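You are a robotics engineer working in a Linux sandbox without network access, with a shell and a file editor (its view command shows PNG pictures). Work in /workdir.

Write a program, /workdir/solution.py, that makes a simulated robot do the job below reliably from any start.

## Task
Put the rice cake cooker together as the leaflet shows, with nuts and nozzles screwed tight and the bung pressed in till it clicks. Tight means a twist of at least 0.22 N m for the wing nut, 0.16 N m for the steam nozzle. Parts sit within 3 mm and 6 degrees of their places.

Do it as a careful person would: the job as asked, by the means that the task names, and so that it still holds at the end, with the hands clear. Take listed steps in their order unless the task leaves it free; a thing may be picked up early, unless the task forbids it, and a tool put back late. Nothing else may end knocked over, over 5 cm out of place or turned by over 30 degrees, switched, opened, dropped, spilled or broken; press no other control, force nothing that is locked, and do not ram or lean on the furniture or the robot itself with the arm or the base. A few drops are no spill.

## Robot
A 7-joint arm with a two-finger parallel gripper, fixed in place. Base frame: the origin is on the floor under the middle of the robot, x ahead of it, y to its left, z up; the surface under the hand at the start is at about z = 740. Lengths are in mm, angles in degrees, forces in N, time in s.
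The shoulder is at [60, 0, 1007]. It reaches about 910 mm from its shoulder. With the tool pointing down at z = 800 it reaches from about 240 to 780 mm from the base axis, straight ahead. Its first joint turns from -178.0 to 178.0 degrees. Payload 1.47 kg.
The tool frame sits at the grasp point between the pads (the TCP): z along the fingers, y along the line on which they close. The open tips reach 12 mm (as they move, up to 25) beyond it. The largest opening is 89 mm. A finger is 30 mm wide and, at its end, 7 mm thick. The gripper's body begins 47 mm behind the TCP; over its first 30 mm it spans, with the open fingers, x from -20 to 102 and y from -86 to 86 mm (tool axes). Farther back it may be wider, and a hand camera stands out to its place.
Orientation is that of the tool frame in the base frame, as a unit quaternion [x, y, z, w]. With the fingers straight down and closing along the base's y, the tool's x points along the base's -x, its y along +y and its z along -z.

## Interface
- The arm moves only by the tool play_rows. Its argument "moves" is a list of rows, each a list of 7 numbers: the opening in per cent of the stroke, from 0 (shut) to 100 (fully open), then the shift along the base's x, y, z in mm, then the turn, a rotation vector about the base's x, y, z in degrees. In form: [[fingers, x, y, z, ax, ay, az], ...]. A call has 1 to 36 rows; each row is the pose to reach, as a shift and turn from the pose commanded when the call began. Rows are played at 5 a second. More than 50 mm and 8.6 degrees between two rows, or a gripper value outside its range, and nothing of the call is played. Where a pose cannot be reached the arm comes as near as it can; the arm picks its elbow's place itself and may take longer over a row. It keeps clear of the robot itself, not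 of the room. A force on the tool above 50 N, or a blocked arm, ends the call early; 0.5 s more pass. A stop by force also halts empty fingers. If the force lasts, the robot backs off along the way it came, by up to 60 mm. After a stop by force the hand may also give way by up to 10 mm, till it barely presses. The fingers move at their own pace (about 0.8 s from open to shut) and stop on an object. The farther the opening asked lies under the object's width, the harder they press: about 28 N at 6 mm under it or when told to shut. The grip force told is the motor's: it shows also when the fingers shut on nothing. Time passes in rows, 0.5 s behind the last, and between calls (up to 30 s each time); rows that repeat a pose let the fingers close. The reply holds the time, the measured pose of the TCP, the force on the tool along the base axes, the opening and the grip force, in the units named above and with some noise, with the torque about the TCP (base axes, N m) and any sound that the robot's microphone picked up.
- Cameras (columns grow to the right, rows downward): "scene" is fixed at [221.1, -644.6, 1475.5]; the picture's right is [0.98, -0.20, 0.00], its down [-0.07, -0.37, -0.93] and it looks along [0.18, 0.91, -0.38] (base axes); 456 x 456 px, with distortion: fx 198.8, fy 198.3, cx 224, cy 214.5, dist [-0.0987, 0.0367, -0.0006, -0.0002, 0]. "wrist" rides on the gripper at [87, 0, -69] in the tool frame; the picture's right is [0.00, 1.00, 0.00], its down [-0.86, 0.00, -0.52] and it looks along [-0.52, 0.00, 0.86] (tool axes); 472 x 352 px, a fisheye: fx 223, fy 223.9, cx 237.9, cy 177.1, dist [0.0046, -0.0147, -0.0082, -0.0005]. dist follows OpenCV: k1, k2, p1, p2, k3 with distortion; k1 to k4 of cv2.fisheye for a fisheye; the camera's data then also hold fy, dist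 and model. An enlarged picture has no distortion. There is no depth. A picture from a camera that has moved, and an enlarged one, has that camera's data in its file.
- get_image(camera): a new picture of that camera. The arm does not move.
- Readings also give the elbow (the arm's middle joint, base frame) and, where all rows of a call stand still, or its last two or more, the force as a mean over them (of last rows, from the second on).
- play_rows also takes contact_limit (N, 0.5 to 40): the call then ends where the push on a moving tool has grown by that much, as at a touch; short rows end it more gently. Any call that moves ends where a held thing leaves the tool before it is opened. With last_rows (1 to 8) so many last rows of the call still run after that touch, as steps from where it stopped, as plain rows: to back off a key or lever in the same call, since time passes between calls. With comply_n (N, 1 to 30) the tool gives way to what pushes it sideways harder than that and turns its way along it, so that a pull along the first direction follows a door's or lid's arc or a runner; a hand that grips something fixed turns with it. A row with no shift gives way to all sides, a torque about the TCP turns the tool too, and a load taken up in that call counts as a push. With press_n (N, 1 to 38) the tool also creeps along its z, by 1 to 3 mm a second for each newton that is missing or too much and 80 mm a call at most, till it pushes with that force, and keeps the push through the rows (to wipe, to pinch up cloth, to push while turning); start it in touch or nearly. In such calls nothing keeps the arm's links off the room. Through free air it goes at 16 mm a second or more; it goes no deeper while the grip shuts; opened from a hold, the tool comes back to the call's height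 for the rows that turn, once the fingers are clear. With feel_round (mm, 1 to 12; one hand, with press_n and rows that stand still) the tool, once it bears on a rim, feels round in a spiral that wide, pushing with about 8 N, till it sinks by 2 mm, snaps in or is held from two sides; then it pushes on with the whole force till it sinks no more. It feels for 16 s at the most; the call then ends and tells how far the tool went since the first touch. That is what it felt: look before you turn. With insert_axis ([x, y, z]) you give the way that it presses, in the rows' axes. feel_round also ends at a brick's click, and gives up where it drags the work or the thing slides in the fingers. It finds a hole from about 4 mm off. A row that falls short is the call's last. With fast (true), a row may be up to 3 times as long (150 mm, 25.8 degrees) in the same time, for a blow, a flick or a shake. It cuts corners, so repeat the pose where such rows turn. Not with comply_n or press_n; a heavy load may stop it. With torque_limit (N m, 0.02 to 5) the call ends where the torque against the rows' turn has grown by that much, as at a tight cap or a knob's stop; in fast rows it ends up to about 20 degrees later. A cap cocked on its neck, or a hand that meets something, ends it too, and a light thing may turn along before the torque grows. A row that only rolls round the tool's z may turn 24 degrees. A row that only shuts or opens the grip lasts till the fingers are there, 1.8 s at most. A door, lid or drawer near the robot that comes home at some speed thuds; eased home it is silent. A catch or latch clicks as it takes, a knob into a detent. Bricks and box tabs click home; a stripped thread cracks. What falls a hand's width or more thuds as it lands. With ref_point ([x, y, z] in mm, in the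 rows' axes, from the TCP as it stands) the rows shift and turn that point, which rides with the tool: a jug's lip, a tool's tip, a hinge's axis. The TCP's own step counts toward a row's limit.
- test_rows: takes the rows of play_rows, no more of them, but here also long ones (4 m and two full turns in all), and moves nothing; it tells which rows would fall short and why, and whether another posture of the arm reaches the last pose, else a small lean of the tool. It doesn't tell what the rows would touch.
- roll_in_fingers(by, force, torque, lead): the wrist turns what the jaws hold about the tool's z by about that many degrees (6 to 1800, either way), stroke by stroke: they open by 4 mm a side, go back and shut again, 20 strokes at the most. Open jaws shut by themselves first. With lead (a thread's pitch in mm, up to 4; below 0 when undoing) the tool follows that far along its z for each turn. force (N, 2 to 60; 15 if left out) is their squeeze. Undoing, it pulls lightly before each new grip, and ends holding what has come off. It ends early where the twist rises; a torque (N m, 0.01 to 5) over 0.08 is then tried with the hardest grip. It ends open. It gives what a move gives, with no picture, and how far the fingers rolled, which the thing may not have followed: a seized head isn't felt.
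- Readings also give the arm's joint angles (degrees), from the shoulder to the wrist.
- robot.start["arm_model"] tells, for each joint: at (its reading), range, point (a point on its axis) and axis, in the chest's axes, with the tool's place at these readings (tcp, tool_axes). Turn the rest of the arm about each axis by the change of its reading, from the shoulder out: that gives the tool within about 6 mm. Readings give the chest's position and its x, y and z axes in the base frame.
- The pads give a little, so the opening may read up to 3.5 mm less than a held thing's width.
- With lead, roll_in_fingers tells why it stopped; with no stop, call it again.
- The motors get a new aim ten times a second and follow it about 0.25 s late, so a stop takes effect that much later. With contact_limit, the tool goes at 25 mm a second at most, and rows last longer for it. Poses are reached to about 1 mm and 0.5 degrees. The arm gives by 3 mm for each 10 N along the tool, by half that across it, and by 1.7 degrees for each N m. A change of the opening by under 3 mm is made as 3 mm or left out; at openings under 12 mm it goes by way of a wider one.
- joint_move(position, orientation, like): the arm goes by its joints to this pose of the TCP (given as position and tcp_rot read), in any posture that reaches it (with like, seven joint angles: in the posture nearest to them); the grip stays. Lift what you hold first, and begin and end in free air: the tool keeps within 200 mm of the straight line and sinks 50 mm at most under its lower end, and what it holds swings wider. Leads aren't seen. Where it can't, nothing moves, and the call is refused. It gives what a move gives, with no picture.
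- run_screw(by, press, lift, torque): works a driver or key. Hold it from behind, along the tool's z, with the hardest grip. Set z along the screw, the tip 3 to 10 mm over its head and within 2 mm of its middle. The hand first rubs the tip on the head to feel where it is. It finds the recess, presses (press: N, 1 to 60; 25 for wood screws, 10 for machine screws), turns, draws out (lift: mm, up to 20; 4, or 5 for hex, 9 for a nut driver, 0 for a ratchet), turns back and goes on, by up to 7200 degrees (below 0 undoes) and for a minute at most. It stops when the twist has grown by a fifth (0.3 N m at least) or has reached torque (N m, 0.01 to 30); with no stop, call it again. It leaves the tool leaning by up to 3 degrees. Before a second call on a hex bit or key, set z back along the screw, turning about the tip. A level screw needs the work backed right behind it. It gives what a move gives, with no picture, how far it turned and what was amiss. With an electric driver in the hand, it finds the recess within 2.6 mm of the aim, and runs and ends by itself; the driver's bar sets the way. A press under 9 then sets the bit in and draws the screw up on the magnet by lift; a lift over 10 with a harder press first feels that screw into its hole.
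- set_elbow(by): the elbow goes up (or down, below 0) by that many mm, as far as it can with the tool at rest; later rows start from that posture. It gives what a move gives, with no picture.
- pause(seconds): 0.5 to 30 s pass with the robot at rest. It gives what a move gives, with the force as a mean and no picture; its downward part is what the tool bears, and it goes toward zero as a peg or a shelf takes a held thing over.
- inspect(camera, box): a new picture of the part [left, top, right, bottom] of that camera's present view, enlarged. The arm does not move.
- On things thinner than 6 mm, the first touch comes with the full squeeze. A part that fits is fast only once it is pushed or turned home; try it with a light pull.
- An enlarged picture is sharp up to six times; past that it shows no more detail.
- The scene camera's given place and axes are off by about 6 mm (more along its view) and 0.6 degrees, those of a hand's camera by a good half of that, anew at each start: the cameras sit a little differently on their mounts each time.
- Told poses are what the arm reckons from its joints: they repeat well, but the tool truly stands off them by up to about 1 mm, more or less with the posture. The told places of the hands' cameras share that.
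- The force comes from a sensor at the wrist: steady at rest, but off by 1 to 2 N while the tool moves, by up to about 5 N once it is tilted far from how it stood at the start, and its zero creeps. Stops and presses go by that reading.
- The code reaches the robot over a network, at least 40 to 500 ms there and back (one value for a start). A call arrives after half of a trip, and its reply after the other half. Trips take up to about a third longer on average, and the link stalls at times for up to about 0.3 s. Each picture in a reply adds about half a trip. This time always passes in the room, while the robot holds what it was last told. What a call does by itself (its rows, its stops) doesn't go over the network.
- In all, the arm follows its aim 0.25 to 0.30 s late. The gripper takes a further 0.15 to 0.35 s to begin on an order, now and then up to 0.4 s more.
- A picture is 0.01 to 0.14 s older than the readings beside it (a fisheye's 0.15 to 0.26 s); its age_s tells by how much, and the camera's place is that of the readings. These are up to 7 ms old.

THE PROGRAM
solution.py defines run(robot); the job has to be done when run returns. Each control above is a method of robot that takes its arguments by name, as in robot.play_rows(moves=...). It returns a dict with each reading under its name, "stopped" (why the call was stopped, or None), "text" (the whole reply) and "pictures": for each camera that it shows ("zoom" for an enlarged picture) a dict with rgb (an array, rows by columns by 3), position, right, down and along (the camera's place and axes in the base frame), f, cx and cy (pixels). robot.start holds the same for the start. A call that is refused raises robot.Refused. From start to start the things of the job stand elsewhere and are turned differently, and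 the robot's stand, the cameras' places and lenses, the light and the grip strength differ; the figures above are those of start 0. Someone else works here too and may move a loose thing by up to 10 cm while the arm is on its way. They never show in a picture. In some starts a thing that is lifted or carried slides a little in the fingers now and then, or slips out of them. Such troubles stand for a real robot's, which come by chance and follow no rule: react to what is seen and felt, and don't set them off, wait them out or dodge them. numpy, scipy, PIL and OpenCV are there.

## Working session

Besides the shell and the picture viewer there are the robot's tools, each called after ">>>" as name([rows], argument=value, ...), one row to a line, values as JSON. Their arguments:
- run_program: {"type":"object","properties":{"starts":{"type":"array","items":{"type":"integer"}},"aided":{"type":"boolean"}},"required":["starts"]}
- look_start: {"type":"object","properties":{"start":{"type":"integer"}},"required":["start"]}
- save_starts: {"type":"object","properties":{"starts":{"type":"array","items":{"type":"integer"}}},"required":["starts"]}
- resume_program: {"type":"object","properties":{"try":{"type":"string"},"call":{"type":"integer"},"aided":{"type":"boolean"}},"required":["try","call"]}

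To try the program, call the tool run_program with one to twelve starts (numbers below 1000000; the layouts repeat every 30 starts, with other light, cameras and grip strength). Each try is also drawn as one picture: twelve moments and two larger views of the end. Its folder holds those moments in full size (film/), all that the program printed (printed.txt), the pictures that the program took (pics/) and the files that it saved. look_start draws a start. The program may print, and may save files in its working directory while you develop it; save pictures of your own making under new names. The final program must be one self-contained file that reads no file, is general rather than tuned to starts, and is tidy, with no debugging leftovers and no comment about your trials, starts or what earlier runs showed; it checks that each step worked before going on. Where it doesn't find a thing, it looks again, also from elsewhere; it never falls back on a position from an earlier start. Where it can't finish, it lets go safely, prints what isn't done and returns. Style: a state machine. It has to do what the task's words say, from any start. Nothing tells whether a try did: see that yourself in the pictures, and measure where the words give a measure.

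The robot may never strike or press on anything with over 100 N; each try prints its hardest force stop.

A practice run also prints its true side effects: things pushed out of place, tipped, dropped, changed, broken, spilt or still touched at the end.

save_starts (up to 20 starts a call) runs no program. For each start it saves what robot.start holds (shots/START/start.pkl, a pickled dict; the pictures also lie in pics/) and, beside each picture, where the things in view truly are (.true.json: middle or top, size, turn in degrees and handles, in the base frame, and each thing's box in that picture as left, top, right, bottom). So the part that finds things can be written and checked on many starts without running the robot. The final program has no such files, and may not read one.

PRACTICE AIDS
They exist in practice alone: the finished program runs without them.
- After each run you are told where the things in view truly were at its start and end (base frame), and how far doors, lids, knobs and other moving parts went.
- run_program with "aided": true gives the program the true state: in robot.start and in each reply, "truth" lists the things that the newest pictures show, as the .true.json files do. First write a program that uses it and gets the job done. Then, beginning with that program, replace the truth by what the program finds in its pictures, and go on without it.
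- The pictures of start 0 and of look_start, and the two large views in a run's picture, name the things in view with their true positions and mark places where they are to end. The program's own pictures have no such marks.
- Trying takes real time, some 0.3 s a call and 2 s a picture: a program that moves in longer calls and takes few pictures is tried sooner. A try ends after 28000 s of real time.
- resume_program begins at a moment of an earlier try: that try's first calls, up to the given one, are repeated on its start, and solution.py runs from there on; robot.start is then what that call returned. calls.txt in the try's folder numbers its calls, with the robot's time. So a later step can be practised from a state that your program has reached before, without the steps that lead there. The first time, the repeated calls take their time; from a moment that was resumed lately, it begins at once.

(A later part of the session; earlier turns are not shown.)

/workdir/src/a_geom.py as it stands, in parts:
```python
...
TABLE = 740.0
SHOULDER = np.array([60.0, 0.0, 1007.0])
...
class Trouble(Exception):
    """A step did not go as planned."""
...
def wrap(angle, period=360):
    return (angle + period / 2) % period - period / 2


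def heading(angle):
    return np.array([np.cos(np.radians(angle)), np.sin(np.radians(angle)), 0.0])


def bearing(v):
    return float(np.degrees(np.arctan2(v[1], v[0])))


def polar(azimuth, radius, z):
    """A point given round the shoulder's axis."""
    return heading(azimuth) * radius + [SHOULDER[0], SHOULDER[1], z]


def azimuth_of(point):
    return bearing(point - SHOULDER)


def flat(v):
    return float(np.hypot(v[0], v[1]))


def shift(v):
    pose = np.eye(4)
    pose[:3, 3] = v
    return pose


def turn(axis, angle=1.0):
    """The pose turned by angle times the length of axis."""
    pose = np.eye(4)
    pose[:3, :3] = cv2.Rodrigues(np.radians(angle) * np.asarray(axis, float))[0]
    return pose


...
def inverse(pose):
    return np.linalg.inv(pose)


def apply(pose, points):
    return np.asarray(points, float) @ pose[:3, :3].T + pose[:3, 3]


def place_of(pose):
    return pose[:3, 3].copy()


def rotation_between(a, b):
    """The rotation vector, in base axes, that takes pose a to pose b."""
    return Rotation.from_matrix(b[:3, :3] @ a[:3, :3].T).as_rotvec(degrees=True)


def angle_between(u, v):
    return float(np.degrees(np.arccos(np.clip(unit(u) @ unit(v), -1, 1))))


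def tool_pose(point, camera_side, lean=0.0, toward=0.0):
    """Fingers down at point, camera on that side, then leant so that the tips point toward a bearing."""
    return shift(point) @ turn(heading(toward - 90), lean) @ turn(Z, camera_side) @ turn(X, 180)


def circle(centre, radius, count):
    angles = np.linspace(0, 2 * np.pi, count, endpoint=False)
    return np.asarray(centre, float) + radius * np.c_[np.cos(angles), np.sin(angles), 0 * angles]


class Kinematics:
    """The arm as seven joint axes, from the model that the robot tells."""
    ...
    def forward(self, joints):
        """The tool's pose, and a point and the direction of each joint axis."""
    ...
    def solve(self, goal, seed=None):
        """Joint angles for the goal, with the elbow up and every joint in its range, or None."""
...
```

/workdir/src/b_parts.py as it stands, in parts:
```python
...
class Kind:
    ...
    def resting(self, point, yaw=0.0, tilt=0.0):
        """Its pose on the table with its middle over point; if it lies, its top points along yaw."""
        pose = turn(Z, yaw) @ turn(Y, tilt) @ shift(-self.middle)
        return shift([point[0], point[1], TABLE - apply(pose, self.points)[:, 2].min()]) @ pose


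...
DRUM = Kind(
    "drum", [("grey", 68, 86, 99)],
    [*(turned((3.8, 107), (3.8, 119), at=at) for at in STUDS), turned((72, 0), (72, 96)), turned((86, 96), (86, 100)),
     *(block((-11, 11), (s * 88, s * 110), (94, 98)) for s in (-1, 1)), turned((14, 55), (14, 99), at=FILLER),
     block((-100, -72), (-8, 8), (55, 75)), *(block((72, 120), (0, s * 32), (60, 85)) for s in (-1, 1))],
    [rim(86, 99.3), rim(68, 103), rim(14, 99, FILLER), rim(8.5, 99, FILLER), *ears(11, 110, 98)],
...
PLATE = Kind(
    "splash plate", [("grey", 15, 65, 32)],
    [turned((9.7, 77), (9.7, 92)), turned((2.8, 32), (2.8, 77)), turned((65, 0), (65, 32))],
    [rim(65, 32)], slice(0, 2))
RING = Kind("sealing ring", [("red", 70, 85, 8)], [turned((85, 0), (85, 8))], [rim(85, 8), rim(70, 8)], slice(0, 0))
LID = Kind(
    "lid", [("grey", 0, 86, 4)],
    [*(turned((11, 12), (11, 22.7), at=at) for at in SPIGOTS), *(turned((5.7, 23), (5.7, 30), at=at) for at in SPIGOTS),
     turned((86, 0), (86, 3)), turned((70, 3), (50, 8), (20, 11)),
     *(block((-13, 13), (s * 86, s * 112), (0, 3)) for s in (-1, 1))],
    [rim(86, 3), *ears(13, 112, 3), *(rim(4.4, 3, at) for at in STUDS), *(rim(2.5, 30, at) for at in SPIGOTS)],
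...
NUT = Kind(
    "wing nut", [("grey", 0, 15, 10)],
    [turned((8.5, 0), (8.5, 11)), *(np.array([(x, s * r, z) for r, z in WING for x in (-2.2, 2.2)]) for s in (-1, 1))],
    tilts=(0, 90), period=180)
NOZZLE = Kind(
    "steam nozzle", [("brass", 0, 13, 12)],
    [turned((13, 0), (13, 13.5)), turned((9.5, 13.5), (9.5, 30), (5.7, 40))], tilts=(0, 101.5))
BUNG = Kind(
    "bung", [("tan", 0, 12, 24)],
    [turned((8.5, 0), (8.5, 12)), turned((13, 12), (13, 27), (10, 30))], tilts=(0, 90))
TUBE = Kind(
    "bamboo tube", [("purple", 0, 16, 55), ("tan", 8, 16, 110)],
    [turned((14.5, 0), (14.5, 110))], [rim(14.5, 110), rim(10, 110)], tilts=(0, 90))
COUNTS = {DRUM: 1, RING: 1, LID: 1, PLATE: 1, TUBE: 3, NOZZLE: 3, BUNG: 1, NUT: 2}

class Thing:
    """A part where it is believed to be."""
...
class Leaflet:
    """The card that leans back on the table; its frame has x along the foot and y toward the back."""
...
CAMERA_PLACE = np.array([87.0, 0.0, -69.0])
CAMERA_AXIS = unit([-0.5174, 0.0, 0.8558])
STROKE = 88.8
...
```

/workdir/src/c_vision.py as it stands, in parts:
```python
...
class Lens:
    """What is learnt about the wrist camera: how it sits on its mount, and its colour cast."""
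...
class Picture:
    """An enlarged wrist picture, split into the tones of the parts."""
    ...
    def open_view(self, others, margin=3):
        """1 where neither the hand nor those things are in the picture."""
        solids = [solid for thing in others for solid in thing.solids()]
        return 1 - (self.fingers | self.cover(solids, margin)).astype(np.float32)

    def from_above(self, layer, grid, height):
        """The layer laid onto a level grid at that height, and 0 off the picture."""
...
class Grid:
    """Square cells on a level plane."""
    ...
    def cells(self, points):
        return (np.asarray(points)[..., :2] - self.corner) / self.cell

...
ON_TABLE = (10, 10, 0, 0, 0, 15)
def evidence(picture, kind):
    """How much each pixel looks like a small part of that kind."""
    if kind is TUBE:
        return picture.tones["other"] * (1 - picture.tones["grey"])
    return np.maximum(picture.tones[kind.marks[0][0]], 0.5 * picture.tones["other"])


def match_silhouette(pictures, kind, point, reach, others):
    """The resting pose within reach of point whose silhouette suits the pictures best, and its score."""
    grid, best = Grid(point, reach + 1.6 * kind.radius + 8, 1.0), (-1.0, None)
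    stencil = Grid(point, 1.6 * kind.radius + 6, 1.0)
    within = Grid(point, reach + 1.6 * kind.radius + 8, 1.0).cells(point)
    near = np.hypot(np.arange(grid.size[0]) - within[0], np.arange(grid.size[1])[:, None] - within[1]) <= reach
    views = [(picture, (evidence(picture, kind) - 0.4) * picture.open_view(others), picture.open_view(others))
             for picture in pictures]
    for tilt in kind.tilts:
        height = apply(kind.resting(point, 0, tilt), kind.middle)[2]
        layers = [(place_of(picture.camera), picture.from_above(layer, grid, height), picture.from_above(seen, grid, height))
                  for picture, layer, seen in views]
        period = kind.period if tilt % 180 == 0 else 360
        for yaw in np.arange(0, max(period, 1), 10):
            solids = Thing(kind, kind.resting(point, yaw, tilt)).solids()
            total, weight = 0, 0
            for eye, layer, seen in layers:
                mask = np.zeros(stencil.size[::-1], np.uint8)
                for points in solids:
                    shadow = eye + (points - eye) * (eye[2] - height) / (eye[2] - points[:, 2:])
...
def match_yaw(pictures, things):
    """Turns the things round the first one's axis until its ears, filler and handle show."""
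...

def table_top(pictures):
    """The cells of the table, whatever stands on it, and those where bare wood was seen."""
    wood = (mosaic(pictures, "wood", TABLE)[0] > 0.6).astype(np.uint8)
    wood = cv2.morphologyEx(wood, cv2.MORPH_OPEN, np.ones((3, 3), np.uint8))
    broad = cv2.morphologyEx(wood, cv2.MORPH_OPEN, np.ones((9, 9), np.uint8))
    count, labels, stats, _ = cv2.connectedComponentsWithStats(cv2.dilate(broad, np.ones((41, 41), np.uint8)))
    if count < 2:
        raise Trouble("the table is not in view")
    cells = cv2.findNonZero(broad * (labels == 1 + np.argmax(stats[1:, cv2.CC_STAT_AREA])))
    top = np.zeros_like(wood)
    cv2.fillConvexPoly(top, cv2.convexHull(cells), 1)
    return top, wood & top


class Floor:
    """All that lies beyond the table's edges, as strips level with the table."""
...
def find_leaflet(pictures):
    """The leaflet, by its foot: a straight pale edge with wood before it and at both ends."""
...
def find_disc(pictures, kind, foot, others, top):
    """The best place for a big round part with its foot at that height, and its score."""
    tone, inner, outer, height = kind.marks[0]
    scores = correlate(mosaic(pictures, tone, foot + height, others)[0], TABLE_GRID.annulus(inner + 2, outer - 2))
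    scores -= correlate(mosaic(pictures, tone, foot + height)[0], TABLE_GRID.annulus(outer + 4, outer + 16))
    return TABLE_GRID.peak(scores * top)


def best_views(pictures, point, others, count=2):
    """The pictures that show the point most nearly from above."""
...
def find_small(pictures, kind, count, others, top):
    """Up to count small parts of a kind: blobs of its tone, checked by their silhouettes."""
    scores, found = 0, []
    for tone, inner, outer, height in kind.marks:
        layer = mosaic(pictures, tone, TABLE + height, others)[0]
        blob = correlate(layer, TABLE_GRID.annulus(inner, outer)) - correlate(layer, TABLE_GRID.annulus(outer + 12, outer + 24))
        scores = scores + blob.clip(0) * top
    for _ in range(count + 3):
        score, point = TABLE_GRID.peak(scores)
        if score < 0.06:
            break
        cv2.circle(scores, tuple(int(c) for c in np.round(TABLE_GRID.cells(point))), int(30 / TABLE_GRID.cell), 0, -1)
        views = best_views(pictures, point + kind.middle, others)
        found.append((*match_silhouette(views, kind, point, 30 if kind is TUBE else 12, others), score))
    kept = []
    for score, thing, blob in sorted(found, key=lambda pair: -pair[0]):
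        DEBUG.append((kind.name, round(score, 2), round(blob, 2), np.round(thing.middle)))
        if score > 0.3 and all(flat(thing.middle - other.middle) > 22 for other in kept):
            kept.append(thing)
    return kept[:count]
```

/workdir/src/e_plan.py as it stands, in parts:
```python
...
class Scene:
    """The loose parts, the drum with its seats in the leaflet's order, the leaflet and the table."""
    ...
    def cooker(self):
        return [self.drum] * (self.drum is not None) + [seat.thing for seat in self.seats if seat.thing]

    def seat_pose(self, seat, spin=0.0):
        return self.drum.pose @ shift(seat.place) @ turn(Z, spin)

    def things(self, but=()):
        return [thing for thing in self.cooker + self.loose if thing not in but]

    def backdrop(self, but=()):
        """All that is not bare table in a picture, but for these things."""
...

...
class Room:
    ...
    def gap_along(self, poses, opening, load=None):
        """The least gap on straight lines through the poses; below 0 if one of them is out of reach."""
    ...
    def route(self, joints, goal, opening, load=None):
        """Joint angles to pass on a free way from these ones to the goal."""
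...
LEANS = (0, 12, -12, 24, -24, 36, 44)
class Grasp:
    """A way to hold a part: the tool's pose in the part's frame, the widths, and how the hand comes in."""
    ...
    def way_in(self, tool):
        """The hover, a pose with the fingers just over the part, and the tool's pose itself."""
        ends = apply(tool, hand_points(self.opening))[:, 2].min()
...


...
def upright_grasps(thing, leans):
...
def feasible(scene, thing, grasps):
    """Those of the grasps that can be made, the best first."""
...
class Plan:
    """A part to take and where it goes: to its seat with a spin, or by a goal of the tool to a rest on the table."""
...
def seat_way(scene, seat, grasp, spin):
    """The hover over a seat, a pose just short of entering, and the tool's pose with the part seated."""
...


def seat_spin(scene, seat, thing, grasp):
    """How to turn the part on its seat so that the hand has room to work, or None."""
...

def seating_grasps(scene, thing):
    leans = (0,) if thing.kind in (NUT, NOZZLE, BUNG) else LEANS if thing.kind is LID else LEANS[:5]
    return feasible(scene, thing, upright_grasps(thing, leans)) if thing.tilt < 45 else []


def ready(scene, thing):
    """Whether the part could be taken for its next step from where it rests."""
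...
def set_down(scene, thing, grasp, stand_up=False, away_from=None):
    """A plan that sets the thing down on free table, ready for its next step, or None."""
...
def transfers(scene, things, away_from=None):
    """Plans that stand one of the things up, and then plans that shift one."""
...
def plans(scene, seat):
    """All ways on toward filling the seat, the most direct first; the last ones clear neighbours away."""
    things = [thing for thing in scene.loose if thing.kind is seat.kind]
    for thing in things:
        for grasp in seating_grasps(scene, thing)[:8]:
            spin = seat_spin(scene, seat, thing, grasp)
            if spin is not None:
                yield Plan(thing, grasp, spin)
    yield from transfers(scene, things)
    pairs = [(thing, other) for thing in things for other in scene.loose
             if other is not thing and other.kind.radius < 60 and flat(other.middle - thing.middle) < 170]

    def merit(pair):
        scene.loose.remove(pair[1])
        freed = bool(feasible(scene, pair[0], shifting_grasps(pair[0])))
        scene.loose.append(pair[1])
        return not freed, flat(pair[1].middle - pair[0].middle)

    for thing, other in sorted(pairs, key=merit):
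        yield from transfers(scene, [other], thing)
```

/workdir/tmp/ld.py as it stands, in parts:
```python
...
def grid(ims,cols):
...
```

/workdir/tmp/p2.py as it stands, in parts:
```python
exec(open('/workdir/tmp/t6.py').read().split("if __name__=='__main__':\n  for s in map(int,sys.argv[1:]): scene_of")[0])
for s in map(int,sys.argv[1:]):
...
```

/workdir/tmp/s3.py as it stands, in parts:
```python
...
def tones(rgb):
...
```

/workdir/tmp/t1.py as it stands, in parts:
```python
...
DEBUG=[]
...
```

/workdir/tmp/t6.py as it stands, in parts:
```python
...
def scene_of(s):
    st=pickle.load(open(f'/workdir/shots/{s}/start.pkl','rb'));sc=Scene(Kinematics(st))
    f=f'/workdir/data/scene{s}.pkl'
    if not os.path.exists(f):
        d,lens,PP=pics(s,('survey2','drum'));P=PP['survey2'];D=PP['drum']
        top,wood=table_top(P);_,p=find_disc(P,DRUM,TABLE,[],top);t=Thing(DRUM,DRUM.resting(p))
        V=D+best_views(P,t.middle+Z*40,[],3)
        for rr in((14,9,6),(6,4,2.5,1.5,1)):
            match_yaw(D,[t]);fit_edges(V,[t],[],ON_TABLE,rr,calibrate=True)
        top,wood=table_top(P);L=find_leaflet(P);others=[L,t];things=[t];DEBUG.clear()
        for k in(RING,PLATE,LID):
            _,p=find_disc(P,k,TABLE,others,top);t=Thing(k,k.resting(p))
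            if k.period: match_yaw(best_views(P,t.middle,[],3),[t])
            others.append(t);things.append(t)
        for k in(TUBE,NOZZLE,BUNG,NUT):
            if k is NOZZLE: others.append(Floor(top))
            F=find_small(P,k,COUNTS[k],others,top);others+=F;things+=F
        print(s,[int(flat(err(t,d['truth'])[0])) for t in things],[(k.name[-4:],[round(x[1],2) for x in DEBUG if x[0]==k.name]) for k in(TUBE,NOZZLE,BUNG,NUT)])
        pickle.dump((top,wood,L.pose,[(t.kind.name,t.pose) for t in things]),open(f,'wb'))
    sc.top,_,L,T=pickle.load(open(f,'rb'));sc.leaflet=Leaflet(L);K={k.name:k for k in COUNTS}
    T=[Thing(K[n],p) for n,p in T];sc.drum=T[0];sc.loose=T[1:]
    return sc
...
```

```bash
cd /workdir; python3 - <<'E'
s=open('src/e_plan.py').read()
s=s.replace('''def seating_grasps(scene, thing):
    leans = (0,) if thing.kind in (NUT, NOZZLE, BUNG) else LEANS if thing.kind is LID else LEANS[:5]
    return feasible(scene, thing, upright_grasps(thing, leans)) if thing.tilt < 45 else []


''','')
s=s.replace('''    for thing in things:
        for grasp in seating_grasps(scene, thing)[:8]:
            spin = seat_spin(scene, seat, thing, grasp)
            if spin is not None:
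                yield Plan(thing, grasp, spin)
''','''    leans = (0,) if seat.kind in (NUT, NOZZLE, BUNG) else LEANS if seat.kind is LID else LEANS[:5]
    for lean, thing in itertools.product(leans, things):
        for grasp in feasible(scene, thing, upright_grasps(thing, [lean]))[:4] if thing.tilt < 45 else ():
            spin = seat_spin(scene, seat, thing, grasp)
            if spin is not None:
                yield Plan(thing, grasp, spin)
''')
s=s.replace('''    yield from transfers(scene, things)
''','''    yield from transfers(scene, things)
''')
s+='''

def pull_needed(scene):
    """The shift of the cooker that brings all its seats within reach of the upright tool."""
    farthest = max(flat(place_of(scene.seat_pose(seat)) - SHOULDER) for seat in scene.seats)
    return heading(azimuth_of(scene.drum.middle)) * (700 - farthest) * (farthest > 702)


def view_pose(scene, target, side, lean=0, distance=230):
    """A pose from which the camera looks at the target from that side of the outward way, or None."""
    room, outward = scene.room(), azimuth_of(target)
    for farther, more in sorted(itertools.product((0, 40, 80, 120), (0, 10, 20, 30, -10)), key=lambda pair: pair[0] + 3 * abs(pair[1])):
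        pose = tool_pose(target, outward + side, lean + more, outward) @ shift(-CAMERA_PLACE - (distance + farther) * CAMERA_AXIS)
        if room.gap_along([pose], 40) > 30:
            return pose
    return None
'''
open('src/e_plan.py','w').write(s)

s=open('src/c_vision.py').read()
s=s.replace('''        found.append((*match_silhouette(views, kind, point, 30 if kind is TUBE else 12, others), score))
    kept = []
    for score, thing, blob in sorted(found, key=lambda pair: -pair[0]):
        DEBUG.append((kind.name, round(score, 2), round(blob, 2), np.round(thing.middle)))
        if score > 0.3 and all(''','''        found.append(match_silhouette(views, kind, point, 30 if kind is TUBE else 12, others))
    kept = []
    for score, thing in sorted(found, key=lambda pair: -pair[0]):
        if score > (0.45 if kind is TUBE else 0.55) and all(''')
s=s.replace('''    within = Grid(point, reach + 1.6 * kind.radius + 8, 1.0).cells(point)
''','''    within = grid.cells(point)
''')
s=s.replace('''    views = [(picture, (evidence(picture, kind) - 0.4) * picture.open_view(others), picture.open_view(others))
             for picture in pictures]
''','''    views = [(picture, evidence(picture, kind) - 0.4, picture.open_view(others)) for picture in pictures]
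''')
s=s.replace('''picture.from_above(layer, grid, height), picture.from_above(seen, grid, height))
                  for picture, layer, seen in views]''','''picture.from_above(layer * seen, grid, height),
                   picture.from_above(seen, grid, height)) for picture, layer, seen in views]''')
s=s.replace('''def table_top(pictures):
    """The cells of the table, whatever stands on it, and those where bare wood was seen."""''','''def table_top(pictures):
    """The cells of the table, whatever stands on it."""''').replace("    return top, wood & top\n","    return top\n")
s+='''

def find_loose(pictures, counts, others, top):
    """The loose parts on the table, the big ones first, each masking the search for the next."""
    found = []
    for kind, count in counts.items():
        if kind is NOZZLE:
            others = [*others, Floor(top)]
        if count and kind in (RING, LID, PLATE):
            score, point = find_disc(pictures, kind, TABLE, others + found, top)
            if score > 0.6:
                found.append(Thing(kind, kind.resting(point)))
                if kind.period:
                    match_yaw(best_views(pictures, point, [], 3), found[-1:])
        elif count:
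            found += find_small(pictures, kind, count, others + found, top)
    return found
'''
open('src/c_vision.py','w').write(s)
s=open('src/b_parts.py').read()
s=s.replace("COUNTS = {DRUM: 1, RING: 1, LID: 1, PLATE: 1, TUBE: 3, NOZZLE: 3, BUNG: 1, NUT: 2}","SEARCH_ORDER = (RING, PLATE, LID, TUBE, NOZZLE, BUNG, NUT)")
open('src/b_parts.py','w').write(s)
s=open('tmp/t6.py').read()
s=s.replace("for k in COUNTS}","for k in (DRUM,*SEARCH_ORDER)}")
open('tmp/t6.py','w').write(s)
E
cat > src/d_arm.py <<'E'


# ---------------------------------------------------------------- the arm

class Arm:
    """The robot's controls in terms of poses. It raises Trouble when a move is stopped or a held part is lost."""

    def __init__(self, robot):
        self.robot, self.kinematics, self.lens = robot, Kinematics(robot.start), Lens(robot.start)
        self.asked, self.held_width = STROKE, None
        self.read(robot.start)

    def read(self, reply):
        self.reply, self.opening, self.joints = reply, reply["gripper_width"], np.array(reply["joint angles"], float)
        self.pose = shift(reply["position"])
        self.pose[:3, :3] = Rotation.from_quat(reply["tcp_rot"]).as_matrix()
        self.force = np.array(reply.get("mean force") or reply["contact_force"], float)
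        self.twist = reply["moment"][2]
        if self.held_width and self.opening < max(self.held_width - 8, self.held_width / 2):
            self.held_width = None
            raise Trouble("the part slipped out of the fingers")
        return reply.get("stopped")

    def row(self, offset=(0, 0, 0), rotation=(0, 0, 0), opening=None):
        opening = self.asked if opening is None else opening
        return [float(value) for value in (min(100, 100 * opening / STROKE), *offset, *rotation)]

    def play(self, rows, **options):
        """Plays the rows and returns why they were stopped, if they were."""
        return self.read(self.robot.play_rows(moves=rows, **options))

    def rows_to(self, goal, pace):
        offset, rotation = place_of(goal) - place_of(self.pose), rotation_between(self.pose, goal)
        count = min(36, int(max(np.linalg.norm(offset) / pace, np.linalg.norm(rotation) / 7.5)) + 1)
        return [self.row(offset * share, rotation * share) for share in np.arange(1, count + 1) / count]

    def move(self, goal, pace=25):
        """Goes through free air in a straight line."""
        stopped = self.play(self.rows_to(goal, pace))
        if stopped or np.linalg.norm(place_of(goal) - place_of(self.pose)) > 12:
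            raise Trouble(f"the arm was stopped: {stopped or 'it fell short'}")

    def settle(self, goal):
        for _ in range(4):
            if np.linalg.norm(place_of(goal) - place_of(self.pose)) < 0.25 and \
                    np.linalg.norm(rotation_between(self.pose, goal)) < 0.15:
                return
            self.move(goal)

    def feel(self, goal, force=4, pace=3):
        """Goes slowly toward the goal and returns whether something was touched on the way."""
        return bool(self.play(self.rows_to(goal, pace), contact_limit=force))

    def swing(self, joints):
        """Goes to these joint angles, by rows along the same way if the robot will not do it by itself."""
        goal = self.kinematics.forward(joints)[0]
        try:
            stopped = self.read(self.robot.joint_move(
                position=place_of(goal).tolist(), orientation=Rotation.from_matrix(goal[:3, :3]).as_quat().tolist(),
                like=joints.tolist()))
        except self.robot.Refused:
            for step in joint_steps(self.joints, joints, 15)[1:]:
                self.move(self.kinematics.forward(step)[0])
            return
        if stopped:
            raise Trouble(f"the arm was stopped: {stopped}")

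    def open(self, opening):
        self.asked, self.held_width = opening, None
        self.play([self.row()])

    def shut(self, width):
        """Grips, and raises Trouble unless the fingers stopped at about that width."""
        self.asked = 0
        self.play([self.row()] * 2)
        if abs(self.opening - width) > 2.5:
            raise Trouble(f"the fingers closed to {self.opening:.0f} mm, not to {width:.0f} mm")
        self.held_width = self.opening

    def screw(self, angle, pitch, **options):
        """Turns clockwise about the upright tool and sinks with the thread."""
        shares = np.linspace(0, 1, int(np.ceil(angle / 20)) + 1)[1:]
        return self.play([self.row(-Z * pitch * angle / 360 * share, -Z * angle * share) for share in shares], **options)

    def wind_back(self):
        """Lets go of the wings, turns back by half a turn and grips again."""
        width, self.held_width = self.held_width, None
        back = [self.row(rotation=Z * angle, opening=46) for angle in (*np.linspace(0, 180, 9), 180)]
        self.play(back + [self.row(rotation=Z * 180)])
        if abs(self.opening - width) > 2.5:
            raise Trouble("the fingers missed the wings")

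        self.held_width = width

    def picture(self, points=None):
        """An enlarged picture of these points, or of the whole view, taken at rest."""
        self.read(self.robot.pause(seconds=0.5))
        box = self.lens.box(self.pose, points)
        return Picture(self.robot.inspect(camera="wrist", box=box)["pictures"]["zoom"], self.lens, self.opening)


def joint_steps(start, end, step=6):
    return np.linspace(start, end, int(np.abs(end - start).max() / step) + 2)
E
cat > src/f_job.py <<'E'


# ---------------------------------------------------------------- the job

# The heights over its seat between which a part's foot first meets what it goes on.
TOUCH = {PLATE: (-7, 7), RING: (-3, 6), LID: (-4, 4), NUT: (4, 10), NOZZLE: (2, 9), BUNG: (6, 14), TUBE: (-6, 6)}
NUT_TWIST, NOZZLE_TWIST = 0.33, 0.25
NUT_PITCH, NOZZLE_PITCH = 1.25, 1.5
MOST_TROUBLES = 8


class Job:
    """The state machine. Each state is a method that returns the next one, or None at the end."""

    def __init__(self, robot):
        self.arm = Arm(robot)
        self.scene = Scene(self.arm.kinematics)
        self.seat = self.plan = self.held = None
        self.calibrated, self.surveys, self.troubles, self.replans = False, 0, 0, 0

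    def run(self, state):
        while state:
            try:
                state = state()
            except (Trouble, self.arm.robot.Refused) as trouble:
                print(f"Trouble in {state.__name__}: {trouble}")
                self.troubles += 1
                state = self.recover if self.troubles <= MOST_TROUBLES else self.give_up

    # ---- helpers

    def travel(self, goal):
        """Goes round all obstacles to the goal."""
        load = self.plan.grasp.load if self.held else None
        for joints in self.scene.room([self.held]).route(self.arm.joints, goal, round(self.arm.opening), load):
            self.arm.swing(joints)

    def rise(self, height):
        """Lifts the hand straight up, and inward too where the reach ends."""
        outward = heading(azimuth_of(place_of(self.arm.pose)))
        for share in (1, 0.6, 0.35, 0.2):
            goal = shift(Z * height * share) @ self.arm.pose
            if self.arm.kinematics.solve(shift(outward * 2) @ goal, self.arm.joints) is not None:
                return self.arm.move(goal)

    def view_cooker(self, views):
        drum, pictures = self.scene.drum, []
        target = apply(drum.pose, Z * 105)
        for view in views:
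            pose = view_pose(self.scene, target, *view)
            if pose is not None:
                self.travel(pose)
                pictures.append(self.arm.picture(circle(target, 135, 16)))
        if not pictures:
            raise Trouble("there is no view of the cooker")
        return pictures

    def fit_cooker(self, pictures, reaches=(6, 4, 2.5, 1.5, 1)):
        others = self.scene.loose
        share, _ = fit_edges(pictures, self.scene.cooker, others, ON_TABLE, reaches, self.scene.drum.pose.copy(),
                             calibrate=not self.calibrated)
        return share > 0.42

    def refind(self, thing):
        """Looks at a loose part from close by, corrects its pose and returns whether that changed much."""
        kind, others = thing.kind, self.scene.backdrop([thing])
        picture = self.arm.picture(np.vstack([circle(thing.middle + Z * z, kind.radius + 22, 12) for z in (-10, 10)]))
        seen = Thing(kind, thing.pose)
        if kind.radius < 60:
            score, seen = match_silhouette([picture], kind, thing.middle, 16, others)
            if score < 0.4:
                raise Trouble(f"the {kind.name} is not where it was")
            if seen.tilt < 45:
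                seen.pose = seen.pose @ turn(Z, thing.yaw - seen.yaw + (wrap(seen.yaw - thing.yaw, 180) if kind.period else 0))
        reaches = (3, 2, 1.2, 1) if kind.radius < 60 else (9, 6, 4, 2.5, 1.5, 1)
        share, _ = fit_edges([picture], [seen], self.scene.things([thing]), ON_TABLE, reaches)
        if share < 0.3:
            raise Trouble(f"the {kind.name} is not where it was")
        moved = flat(seen.middle - thing.middle) > 7 or np.linalg.norm(rotation_between(seen.pose, thing.pose)) > 12
        thing.pose = seen.pose
        return moved

    def foot_height(self):
        """How far the held part's foot is over its seat."""
        return (self.arm.pose @ inverse(self.plan.grasp.on_part))[2, 3] - self.scene.seat_pose(self.seat)[2, 3]

    def mount(self):
        """Notes that the held part is now on the cooker."""
        self.seat.thing, self.held = self.held, None
        self.scene.loose.remove(self.seat.thing)
        self.note_spin()

    def note_spin(self):
        spin = Thing(self.seat.kind, self.arm.pose @ inverse(self.plan.grasp.on_part)).yaw - self.scene.drum.yaw
        self.seat.thing.pose = self.scene.seat_pose(self.seat, self.plan.spin if self.seat.kind is LID else spin)

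    def let_go(self):
        self.arm.open(self.plan.grasp.opening)
        self.rise(60)

    def put_down(self, goal):
        """Sets the held part on the table at that pose of the tool and lifts the open hand."""
        self.travel(shift(Z * 80) @ goal)
        self.arm.move(shift(Z * 22) @ goal)
        if not self.arm.feel(shift(Z * -12) @ goal, force=3):
            raise Trouble("the table was not felt")
        self.arm.open(self.plan.grasp.opening + 4)
        self.held.pose, self.held = self.plan.rest, None
        self.rise(80)

    # ---- states: finding things

    def survey(self):
        """Looks over the whole table, from other places each time, and finds everything afresh."""
        scene, pictures = self.scene, []
        radius = (480, 530, 440)[self.surveys % 3]
        first = azimuth_of(place_of(self.arm.pose)) + 17 * (self.surveys % 2)
        self.surveys += 1
        self.arm.open(STROKE)
        for azimuths in (np.arange(first, 160, 35), np.arange(first - 35, -160, -35)):
            for azimuth in azimuths:
                self.travel(tool_pose(polar(azimuth, radius, 1126), azimuth, 31, azimuth))
                pictures.append(self.arm.picture())
                if pictures[-1].tones["wood"].mean() < 0.2:
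                    break
        scene.top = table_top(pictures)
        scene.leaflet = find_leaflet(pictures) or scene.leaflet
        self.find_cooker(pictures)
        scene.top = table_top(pictures)
        scene.leaflet = find_leaflet(pictures) or scene.leaflet
        counts = {kind: sum(seat.kind is kind and not seat.thing for seat in scene.seats) for kind in SEARCH_ORDER}
        scene.loose = find_loose(pictures, counts, scene.cooker + [scene.leaflet] * (scene.leaflet is not None), scene.top)
        return self.choose

    def find_cooker(self, pictures):
        """Finds the cooker by its topmost disc, then fits it in close views, at first with the camera's mount."""
        scene = self.scene
        discs = [thing for thing in scene.cooker if thing.kind in (RING, LID)]
        kind, foot = (discs[-1].kind, discs[-1].pose[2, 3]) if discs else (DRUM, TABLE)
        score, point = find_disc(pictures, kind, foot, [], scene.top)
        if not self.calibrated:
            if score < 0.5:
                raise Trouble("the drum is not in view")
            scene.drum = Thing(DRUM, DRUM.resting(point))
        elif score > 0.6 and flat(point - scene.drum.middle) > 10:
            move = shift(point - place_of(scene.drum.pose))
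            for thing in scene.cooker:
                thing.pose = move @ thing.pose
        self.arm.open(20)
        close = self.view_cooker([(0, 31), (80, 0), (-80, 0), (150, 0, 300)])
        for reaches in ((14, 9, 6), (6, 4, 2.5, 1.5, 1)):
            match_yaw(close, scene.cooker)
            good = self.fit_cooker(close + best_views(pictures, scene.drum.middle + Z * 40, [], 3), reaches)
        if not good:
            if not self.calibrated:
                self.arm.lens.mount = np.zeros(6)
            raise Trouble("the cooker's edges are not where they should be")
        self.calibrated = True

    def check(self):
        """Looks at the cooker as it now stands."""
        self.arm.open(20)
        pictures = self.view_cooker([(60, 0), (-60, 0)])
        if not self.fit_cooker(pictures):
            raise Trouble("the cooker's edges are not where they should be")
        return self.choose

    def choose(self):
        """Takes the first seat that isn't done, and the next move toward it."""
        scene = self.scene
        open_seats = [seat for seat in scene.seats if not seat.done]
        if not open_seats:
            return self.finish
        self.seat = min((seat for seat in open_seats if seat.kind is open_seats[0].kind), key=lambda seat: seat.thing is not None)
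        if self.seat.thing:
            return self.regrip
        pull = pull_needed(scene)
        if self.seat.kind is NUT and pull.any():
            in_the_way = [thing for thing in scene.loose if flat(thing.middle - scene.drum.middle - pull) < 150]
            self.plan = next(transfers(scene, in_the_way, scene.drum), None)
            return self.pick if self.plan else self.pull
        if not any(thing.kind is self.seat.kind for thing in scene.loose):
            raise Trouble(f"no {self.seat.kind.name} was found")
        options = list(itertools.islice(plans(scene, self.seat), 1 + self.troubles // 2))
        if not options:
            raise Trouble(f"there is no way to take the {self.seat.kind.name}")
        self.plan = options[-1]
        return self.pick

    # ---- states: moving parts

    def pick(self):
        thing, grasp = self.plan.thing, self.plan.grasp
        self.arm.open(grasp.opening)
        self.travel(grasp.way_in(thing.pose @ grasp.on_part)[0])
        if self.refind(thing):
            self.replans += 1
            if self.replans > 3:
                raise Trouble(f"the {thing.kind.name} looks different from each side")
            return self.choose
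        self.arm.move(grasp.way_in(thing.pose @ grasp.on_part)[1])
        if self.refind(thing):
            self.rise(55)
            self.replans += 1
            return self.choose
        hover, near, tool = grasp.way_in(thing.pose @ grasp.on_part)
        self.take(near, tool, grasp)
        self.held, self.replans = thing, 0
        self.arm.move(near, pace=15)
        self.arm.move(hover)
        return self.transfer if self.plan.goal is not None else self.carry

    def take(self, near, tool, grasp):
        self.arm.settle(near)
        if self.arm.feel(tool, pace=4):
            if self.arm.pose[2, 3] > tool[2, 3] + 3:
                raise Trouble("the fingers met something on the way down")
            self.arm.move(shift(Z * 0.7) @ self.arm.pose)
        self.arm.shut(grasp.width)

    def transfer(self):
        self.put_down(self.plan.goal)
        return self.choose

    def carry(self):
        """Brings the part over its seat, and looks at how it sits in the fingers and where the cooker is."""
        scene, held, grasp = self.scene, self.held, self.plan.grasp
        self.travel(seat_way(scene, self.seat, grasp, self.plan.spin)[0])
        held.pose, resting = self.arm.pose @ inverse(grasp.on_part), held.pose
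        picture = self.arm.picture(apply(held.pose, held.kind.points) if held.kind.radius > 60 else circle(held.middle, 45, 12))
        seen = Thing(held.kind, held.pose)
        frame = self.arm.pose @ shift(Z * 18)
        fit_edges([picture], [seen], [], (4, 0.3, 4, 0.3, 5, 3), (4, 2.5, 1.5, 1), frame)
        if held.kind is LID:
            grasp.on_part = inverse(seen.pose) @ self.arm.pose
        if held.kind.radius < 60:
            self.fit_cooker([self.arm.picture(circle(apply(scene.drum.pose, Z * 110), 125, 16))], (4, 2.5, 1.5, 1))
        held.pose = resting
        return self.insert

    def insert(self):
        """Lowers the part until it is felt, and tries round about if that is at the wrong height."""
        kind = self.seat.kind
        _, near, tool = seat_way(self.scene, self.seat, self.plan.grasp, self.plan.spin)
        low, high = TOUCH[kind]
        step = 0.9 if kind is LID else 2.5
        for offset in [0 * Z, *circle(0 * Z, step, 6), *circle(0 * Z, 2 * step, 10)]:
            self.arm.settle(shift(offset) @ near)
            touched = self.arm.feel(shift(offset + Z * low) @ tool, force=3, pace=2)
            if touched and self.foot_height() < high:
                return {NUT: self.start_thread, NOZZLE: self.start_thread, BUNG: self.press}.get(kind, self.release)
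            self.arm.move(shift(offset) @ near)
        raise Trouble(f"the {kind.name} does not go onto its seat")

    def release(self):
        self.mount()
        self.let_go()
        return self.seated

    def seated(self):
        self.seat.done, self.troubles = True, 0
        return self.check

    def pull(self):
        """Draws the cooker nearer by the middle of its lid."""
        scene = self.scene
        lid = next(thing for thing in scene.cooker if thing.kind is LID)
        grasp = min(upright_grasps(lid, [0]), key=lambda grasp: grasp.cost)
        self.plan, pull = Plan(lid, grasp), pull_needed(scene)
        hover, near, tool = grasp.way_in(lid.pose @ grasp.on_part)
        self.arm.open(grasp.opening)
        self.travel(hover)
        self.take(near, tool, grasp)
        start = place_of(self.arm.pose)
        self.arm.feel(shift(pull) @ self.arm.pose, force=20)
        move = shift((place_of(self.arm.pose) - start) * (1, 1, 0))
        for thing in scene.cooker:
            thing.pose = move @ thing.pose
        self.let_go()
        return self.check

    # ---- states: fastening

    def start_thread(self):
        """Gives the first half turn, and tries by a light pull whether the thread has taken."""
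        self.arm.screw(180, NUT_PITCH if self.seat.kind is NUT else NOZZLE_PITCH, torque_limit=0.1)
        turned_on = self.arm.pose
        if not self.arm.feel(shift(Z * 3) @ turned_on, force=2.5, pace=0.4):
            raise Trouble(f"the {self.seat.kind.name}'s thread did not take")
        self.arm.move(turned_on)
        self.mount()
        return self.run_nut if self.seat.kind is NUT else self.roll_nozzle

    def regrip(self):
        """Takes hold of a part that is on the cooker but not yet fast."""
        thing = self.seat.thing
        outward = azimuth_of(thing.middle)
        grasp = min(upright_grasps(thing, [0]), key=lambda grasp: abs(wrap(
            bearing((thing.pose @ grasp.on_part)[:3, 0]) - (outward + 60 if thing.kind is NUT else self.scene.drum.yaw),
            360 if thing.kind is NUT else 180)) + grasp.cost)
        self.plan = Plan(thing, grasp)
        tool = thing.pose @ grasp.on_part
        self.arm.open(grasp.opening)
        self.travel(shift(Z * 20) @ tool)
        self.take(shift(Z * 20) @ tool, tool, grasp)
        return {NUT: self.run_nut, NOZZLE: self.roll_nozzle, BUNG: self.press}[thing.kind]

    def run_nut(self):
        """Runs the nut down by half turns. The first nut stays slack, so that it cannot lever the lid up."""
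        nuts = [seat for seat in self.scene.seats if seat.kind is NUT]
        alone = not all(seat.thing for seat in nuts)
        for _ in range(9 if alone else 16):
            if self.arm.joints[6] > -20:
                self.arm.wind_back()
            if self.arm.screw(180, NUT_PITCH, torque_limit=0.1):
                break
        else:
            if not alone:
                raise Trouble("the wing nut turns and turns")
        if not alone:
            return self.tighten_nut
        self.note_spin()
        self.let_go()
        return self.check

    def tighten_nut(self):
        twists = []
        while len(twists) < 120:
            if self.arm.joints[6] > 160:
                self.arm.wind_back()
            self.arm.screw(3, NUT_PITCH)
            twists.append(self.arm.twist)
            if twists[-1] > NUT_TWIST or len(twists) > 3 and min(twists[-4:]) > 0.26:
                break
        else:
            raise Trouble("the wing nut does not get tight")
        self.note_spin()
        self.let_go()
        return self.seated

    def roll_nozzle(self):
        arm = self.arm
        arm.held_width = None
        for _ in range(3):
            stopped = arm.read(arm.robot.roll_in_fingers(by=1440, force=60, torque=NOZZLE_TWIST, lead=NOZZLE_PITCH))
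            if stopped and "torque asked" in stopped:
                break
        else:
            raise Trouble("the steam nozzle does not get tight")
        self.let_go()
        return self.seated

    def press(self):
        """Presses the bung in, harder and harder, until it clicks."""
        arm = self.arm
        for force in (8, 14, 18, 21, 24, 27, 30):
            arm.play([arm.row()] * 8, press_n=force, comply_n=2)
            if arm.reply.get("heard"):
                break
        heard = arm.reply.get("heard")
        arm.play([arm.row()] * 8, press_n=2)
        if self.held:
            self.mount()
        self.let_go()
        if not heard:
            raise Trouble("the bung did not click")
        return self.seated

    # ---- states: ending and mending

    def recover(self):
        """Puts down what is held, clears the hand and looks again."""
        self.replans = 0
        if self.held and self.arm.held_width:
            self.rise(50)
            plan = set_down(self.scene, self.held, self.plan.grasp)
            if plan:
                self.plan = plan
                self.put_down(plan.goal)
                return self.survey
        self.held = None
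        self.arm.open(max(self.arm.opening + 12, self.arm.asked))
        self.rise(70)
        return self.survey

    def give_up(self):
        try:
            self.recover()
        except (Trouble, self.arm.robot.Refused) as trouble:
            print(f"The hand could not be cleared: {trouble}")
        print("Not done:", ", ".join(seat.kind.name for seat in self.scene.seats if not seat.done))

    def finish(self):
        print("The cooker is together.")


def run(robot):
    job = Job(robot)
    job.run(job.survey)
E
cat > dev/spy.py <<'E'


# ================= dev harness
import pickle, time, traceback, os, builtins
LOG=[]; OUT=open('log.txt','w')
def say(*a): print(*a,file=OUT,flush=True)
def r1(v,n=1): return np.round(np.asarray(v,float),n).tolist()
NAMES={'cooker drum':DRUM,'splash plate':PLATE,'sealing ring':RING,'cooker lid':LID,'bamboo tube':TUBE,'wing nut':NUT,'steam nozzle':NOZZLE,'filler bung':BUNG}
KINDS={k.name:k for k in NAMES.values()}
class Spy:
    def __init__(s,robot): s.r=robot; s.start=robot.start; s.Refused=robot.Refused; s.n=0; s.truth=[]; s.t=0
    def __getattr__(s,name):
        def call(**kw):
            s.n+=1
            try: r=getattr(s.r,name)(**kw)
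            except s.r.Refused as e:
                say(f'  #{s.n} {name} REFUSED {e}'); LOG.append((name,kw,str(e))); raise
            k={a:b for a,b in r.items() if a!='pictures'}
            k['pictures']={c:{**p,'rgb':cv2.imencode('.png',p['rgb'])[1]} for c,p in r.get('pictures',{}).items()}
            LOG.append((name,kw,k))
            if r.get('truth'): s.truth=r['truth']
            if 'position' in r and (name!='pause'):
                s.t=r['time']; o={a:b for a,b in kw.items() if a not in('moves','position','orientation','like')}
                extra={a:b for a,b in r.items() if a not in('text','time','position','tcp_rot','gripper_width','grip_force','contact_force','mean force','moment','joint angles','truth','pictures','elbow','chest position','chest axes','stopped','arm_model',"joints allow a turn about the tool's z of")}
                say(f"  #{s.n} t{r['time']} {name[:4]} {len(kw.get('moves',[])) or ''} {r1(kw['moves'][-1]) if 'moves' in kw else ''} {o or ''} p{r['position']} w{r['gripper_width']} F{r.get('mean force') or r['contact_force']} M{r['moment'][2]} q{[round(x) for x in r['joint angles']]} {r['stopped'] or ''} {extra or ''}")
            return r
        return call
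def terr(t):
    c=t.middle if t.kind is not DRUM else apply(t.pose,[-3.2,0,60])
    U=[u for u in SPY.truth if NAMES.get(u['name']) is t.kind]
    if not U: return 'no truth'
    u=min(U,key=lambda u:np.linalg.norm(c-u['centre']))
    return f"err{r1(c-u['centre'])} yaw{round(wrap(t.yaw-u['yaw']+(90 if t.kind is NUT else 0),t.kind.period),1) if t.kind.period else ''} tilt {t.tilt:.0f}/{u['tilt']}"
_fit=fit_edges
def fit_edges(pictures,things,others,spreads,*a,**k):
    before=things[0].pose; m=things[0].middle; b=terr(things[0]); r=_fit(pictures,things,others,spreads,*a,**k)
    say(f"    FIT #{SPY.n} {things[0].kind.name}x{len(things)} {len(pictures)}pic spr{spreads[2]} share {r[0]:.2f} hits {r[1]} moved {r1(things[0].middle-m)} {r1(rotation_between(before,things[0].pose))} before {b} after {terr(things[0])}"+(f' mount {r1(pictures[0].lens.mount,2)}' if k.get('calibrate') else ''))
    return r
_ms=match_silhouette
def match_silhouette(pictures,kind,point,reach,others):
    r=_ms(pictures,kind,point,reach,others)
    say(f"    SIL #{SPY.n} {kind.name} {r[0]:.2f} at {r1(r[1].middle,0)} {terr(r[1]) if reach==16 else ''}")
    return r
def dump(job):
    sc=job.scene; T=lambda t:None if t is None else (t.kind.name,t.pose)
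    p=job.plan; every=sc.things()
    return dict(mount=job.arm.lens.mount,asked=job.arm.asked,held_width=job.arm.held_width,top=sc.top,leaflet=None if sc.leaflet is None else sc.leaflet.pose,
        drum=T(sc.drum),loose=[T(t) for t in sc.loose],seats=[(T(s.thing),{a:b for a,b in vars(s).items() if a not in('kind','thing','place')}) for s in sc.seats],
        seat=None if job.seat is None else sc.seats.index(job.seat),held=job.held is not None,
        plan=None if p is None or p.thing not in every else (every.index(p.thing),{**vars(p.grasp),'kind':p.grasp.kind.name},p.spin,p.goal,p.rest),
        simple={a:b for a,b in vars(job).items() if isinstance(b,(int,float,bool))})
def restore(job,d):
    sc=job.scene; T=lambda t:None if t is None else Thing(KINDS[t[0]],t[1])
    job.arm.lens.mount=d['mount']; job.arm.asked=d['asked']; job.arm.held_width=d['held_width']; sc.top=d['top']; sc.leaflet=None if d['leaflet'] is None else Leaflet(d['leaflet'])
    sc.drum=T(d['drum']); sc.loose=[T(t) for t in d['loose']]
    for s,(t,v) in zip(sc.seats,d['seats']): s.thing=T(t); vars(s).update(v)
    job.seat=None if d['seat'] is None else sc.seats[d['seat']]
    if d['plan']:
        i,g,spin,goal,rest=d['plan']; G=Grasp.__new__(Grasp); vars(G).update(g); G.kind=KINDS[g['kind']]
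        job.plan=Plan(sc.things()[i],G,spin,goal,rest)
    job.held=job.plan.thing if d['held'] else None
    vars(job).update(d['simple'])
STATES={}
class Stop(BaseException): pass
def watch(name):
    f=getattr(Job,name)
    @functools.wraps(f)
    def g(self):
        if DEPTH: return f(self)
        STATES[SPY.n]=(name,pickle.dumps(dump(self)))
        p=self.plan
        say(f"== #{SPY.n} t{SPY.t} {name} seat {self.seat and self.seat.kind.name} "+(f"{p.thing.kind.name} tilt {p.thing.tilt:.0f} at {r1(p.thing.middle,0)} r{flat(p.thing.middle-SHOULDER):.0f} lean {angle_between((p.thing.pose@p.grasp.on_part)[:3,2],-Z):.0f} "+('seat' if p.goal is None else f'to {r1(p.rest[:3,3],0)}') if name=='pick' else ''))
        if STOP(self,name): raise Stop()
        DEPTH.append(1)
        try: return f(self)
        except Trouble as e: say('!! TROUBLE',name,e); raise
        finally: DEPTH.pop()
    setattr(Job,name,g)
DEPTH=[]
for _n in STATE_NAMES: watch(_n)
def run(robot):
    global SPY
    SPY=Spy(robot); first=robot.start; state='survey'
    try:
        if RESUME:
            old=pickle.load(open(f'/workdir/runs/{RESUME[0]}/log.pkl','rb')); first=old['start']; SPY.start=first
            job=Job(SPY); state,d=old['states'][RESUME[1]]; restore(job,pickle.loads(d)); SPY.n=RESUME[1]
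            job.arm.read(robot.start if 'position' in robot.start else [r for _,_,r in old['log'][:RESUME[1]-old['n0']] if 'position' in r][-1])
            state=RESUME[2] if len(RESUME)>2 else state
        else: job=Job(SPY)
        job.run(getattr(job,state))
    except Stop: pass
    except Exception: say(traceback.format_exc()); print(traceback.format_exc()[-600:])
    pickle.dump(dict(log=LOG,states=STATES,start=first,n0=RESUME[1] if RESUME else 0),open('log.pkl','wb'))
E
cat > dev/build.sh <<'E'
#!/bin/bash
# build.sh final | build.sh 'STOP expr' 'RESUME expr'
cd /workdir
cat src/a_geom.py src/b_parts.py src/c_vision.py src/d_arm.py src/e_plan.py src/f_job.py > solution.py
[ "$1" = final ] && exit
names=$(python3 - <<'P'
import re
s=open('/workdir/src/f_job.py').read().split('# ---- states',1)[1]
print(re.findall(r'    def (\w+)\(self\):',s))
P
)
printf '\nSTATE_NAMES=%s\nSTOP=lambda job,name: %s\nRESUME=%s\n' "$names" "${1:-False}" "${2:-None}" >> solution.py
cat dev/spy.py >> solution.py
[ -n "$3" ] && cat "$3" >> solution.py
python3 -m py_compile solution.py
E
chmod +x dev/build.sh; dev/build.sh "job.troubles>=2 or (job.seat and job.seat.kind is NUT)"; python3 tmp/p2.py 17 0
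```

```text
17 PLA RIN LID up@470 NUT sh0-tube@620 sh12@679 up@500 NUT up@440 NOZ up@440 NOZ up@620 NOZ sh12@679 BUN TUB TUB TUB12 legs 70 4s worst 0.7
0 PLA12 RIN LID24 PULL up@560 NUT sh0@499 up@560 NUT up@499 NOZ sh0-bung@590 steam nozzle FAIL steam nozzle FAIL BUN TUB TUB TUB legs 50 5s worst 1.0
```

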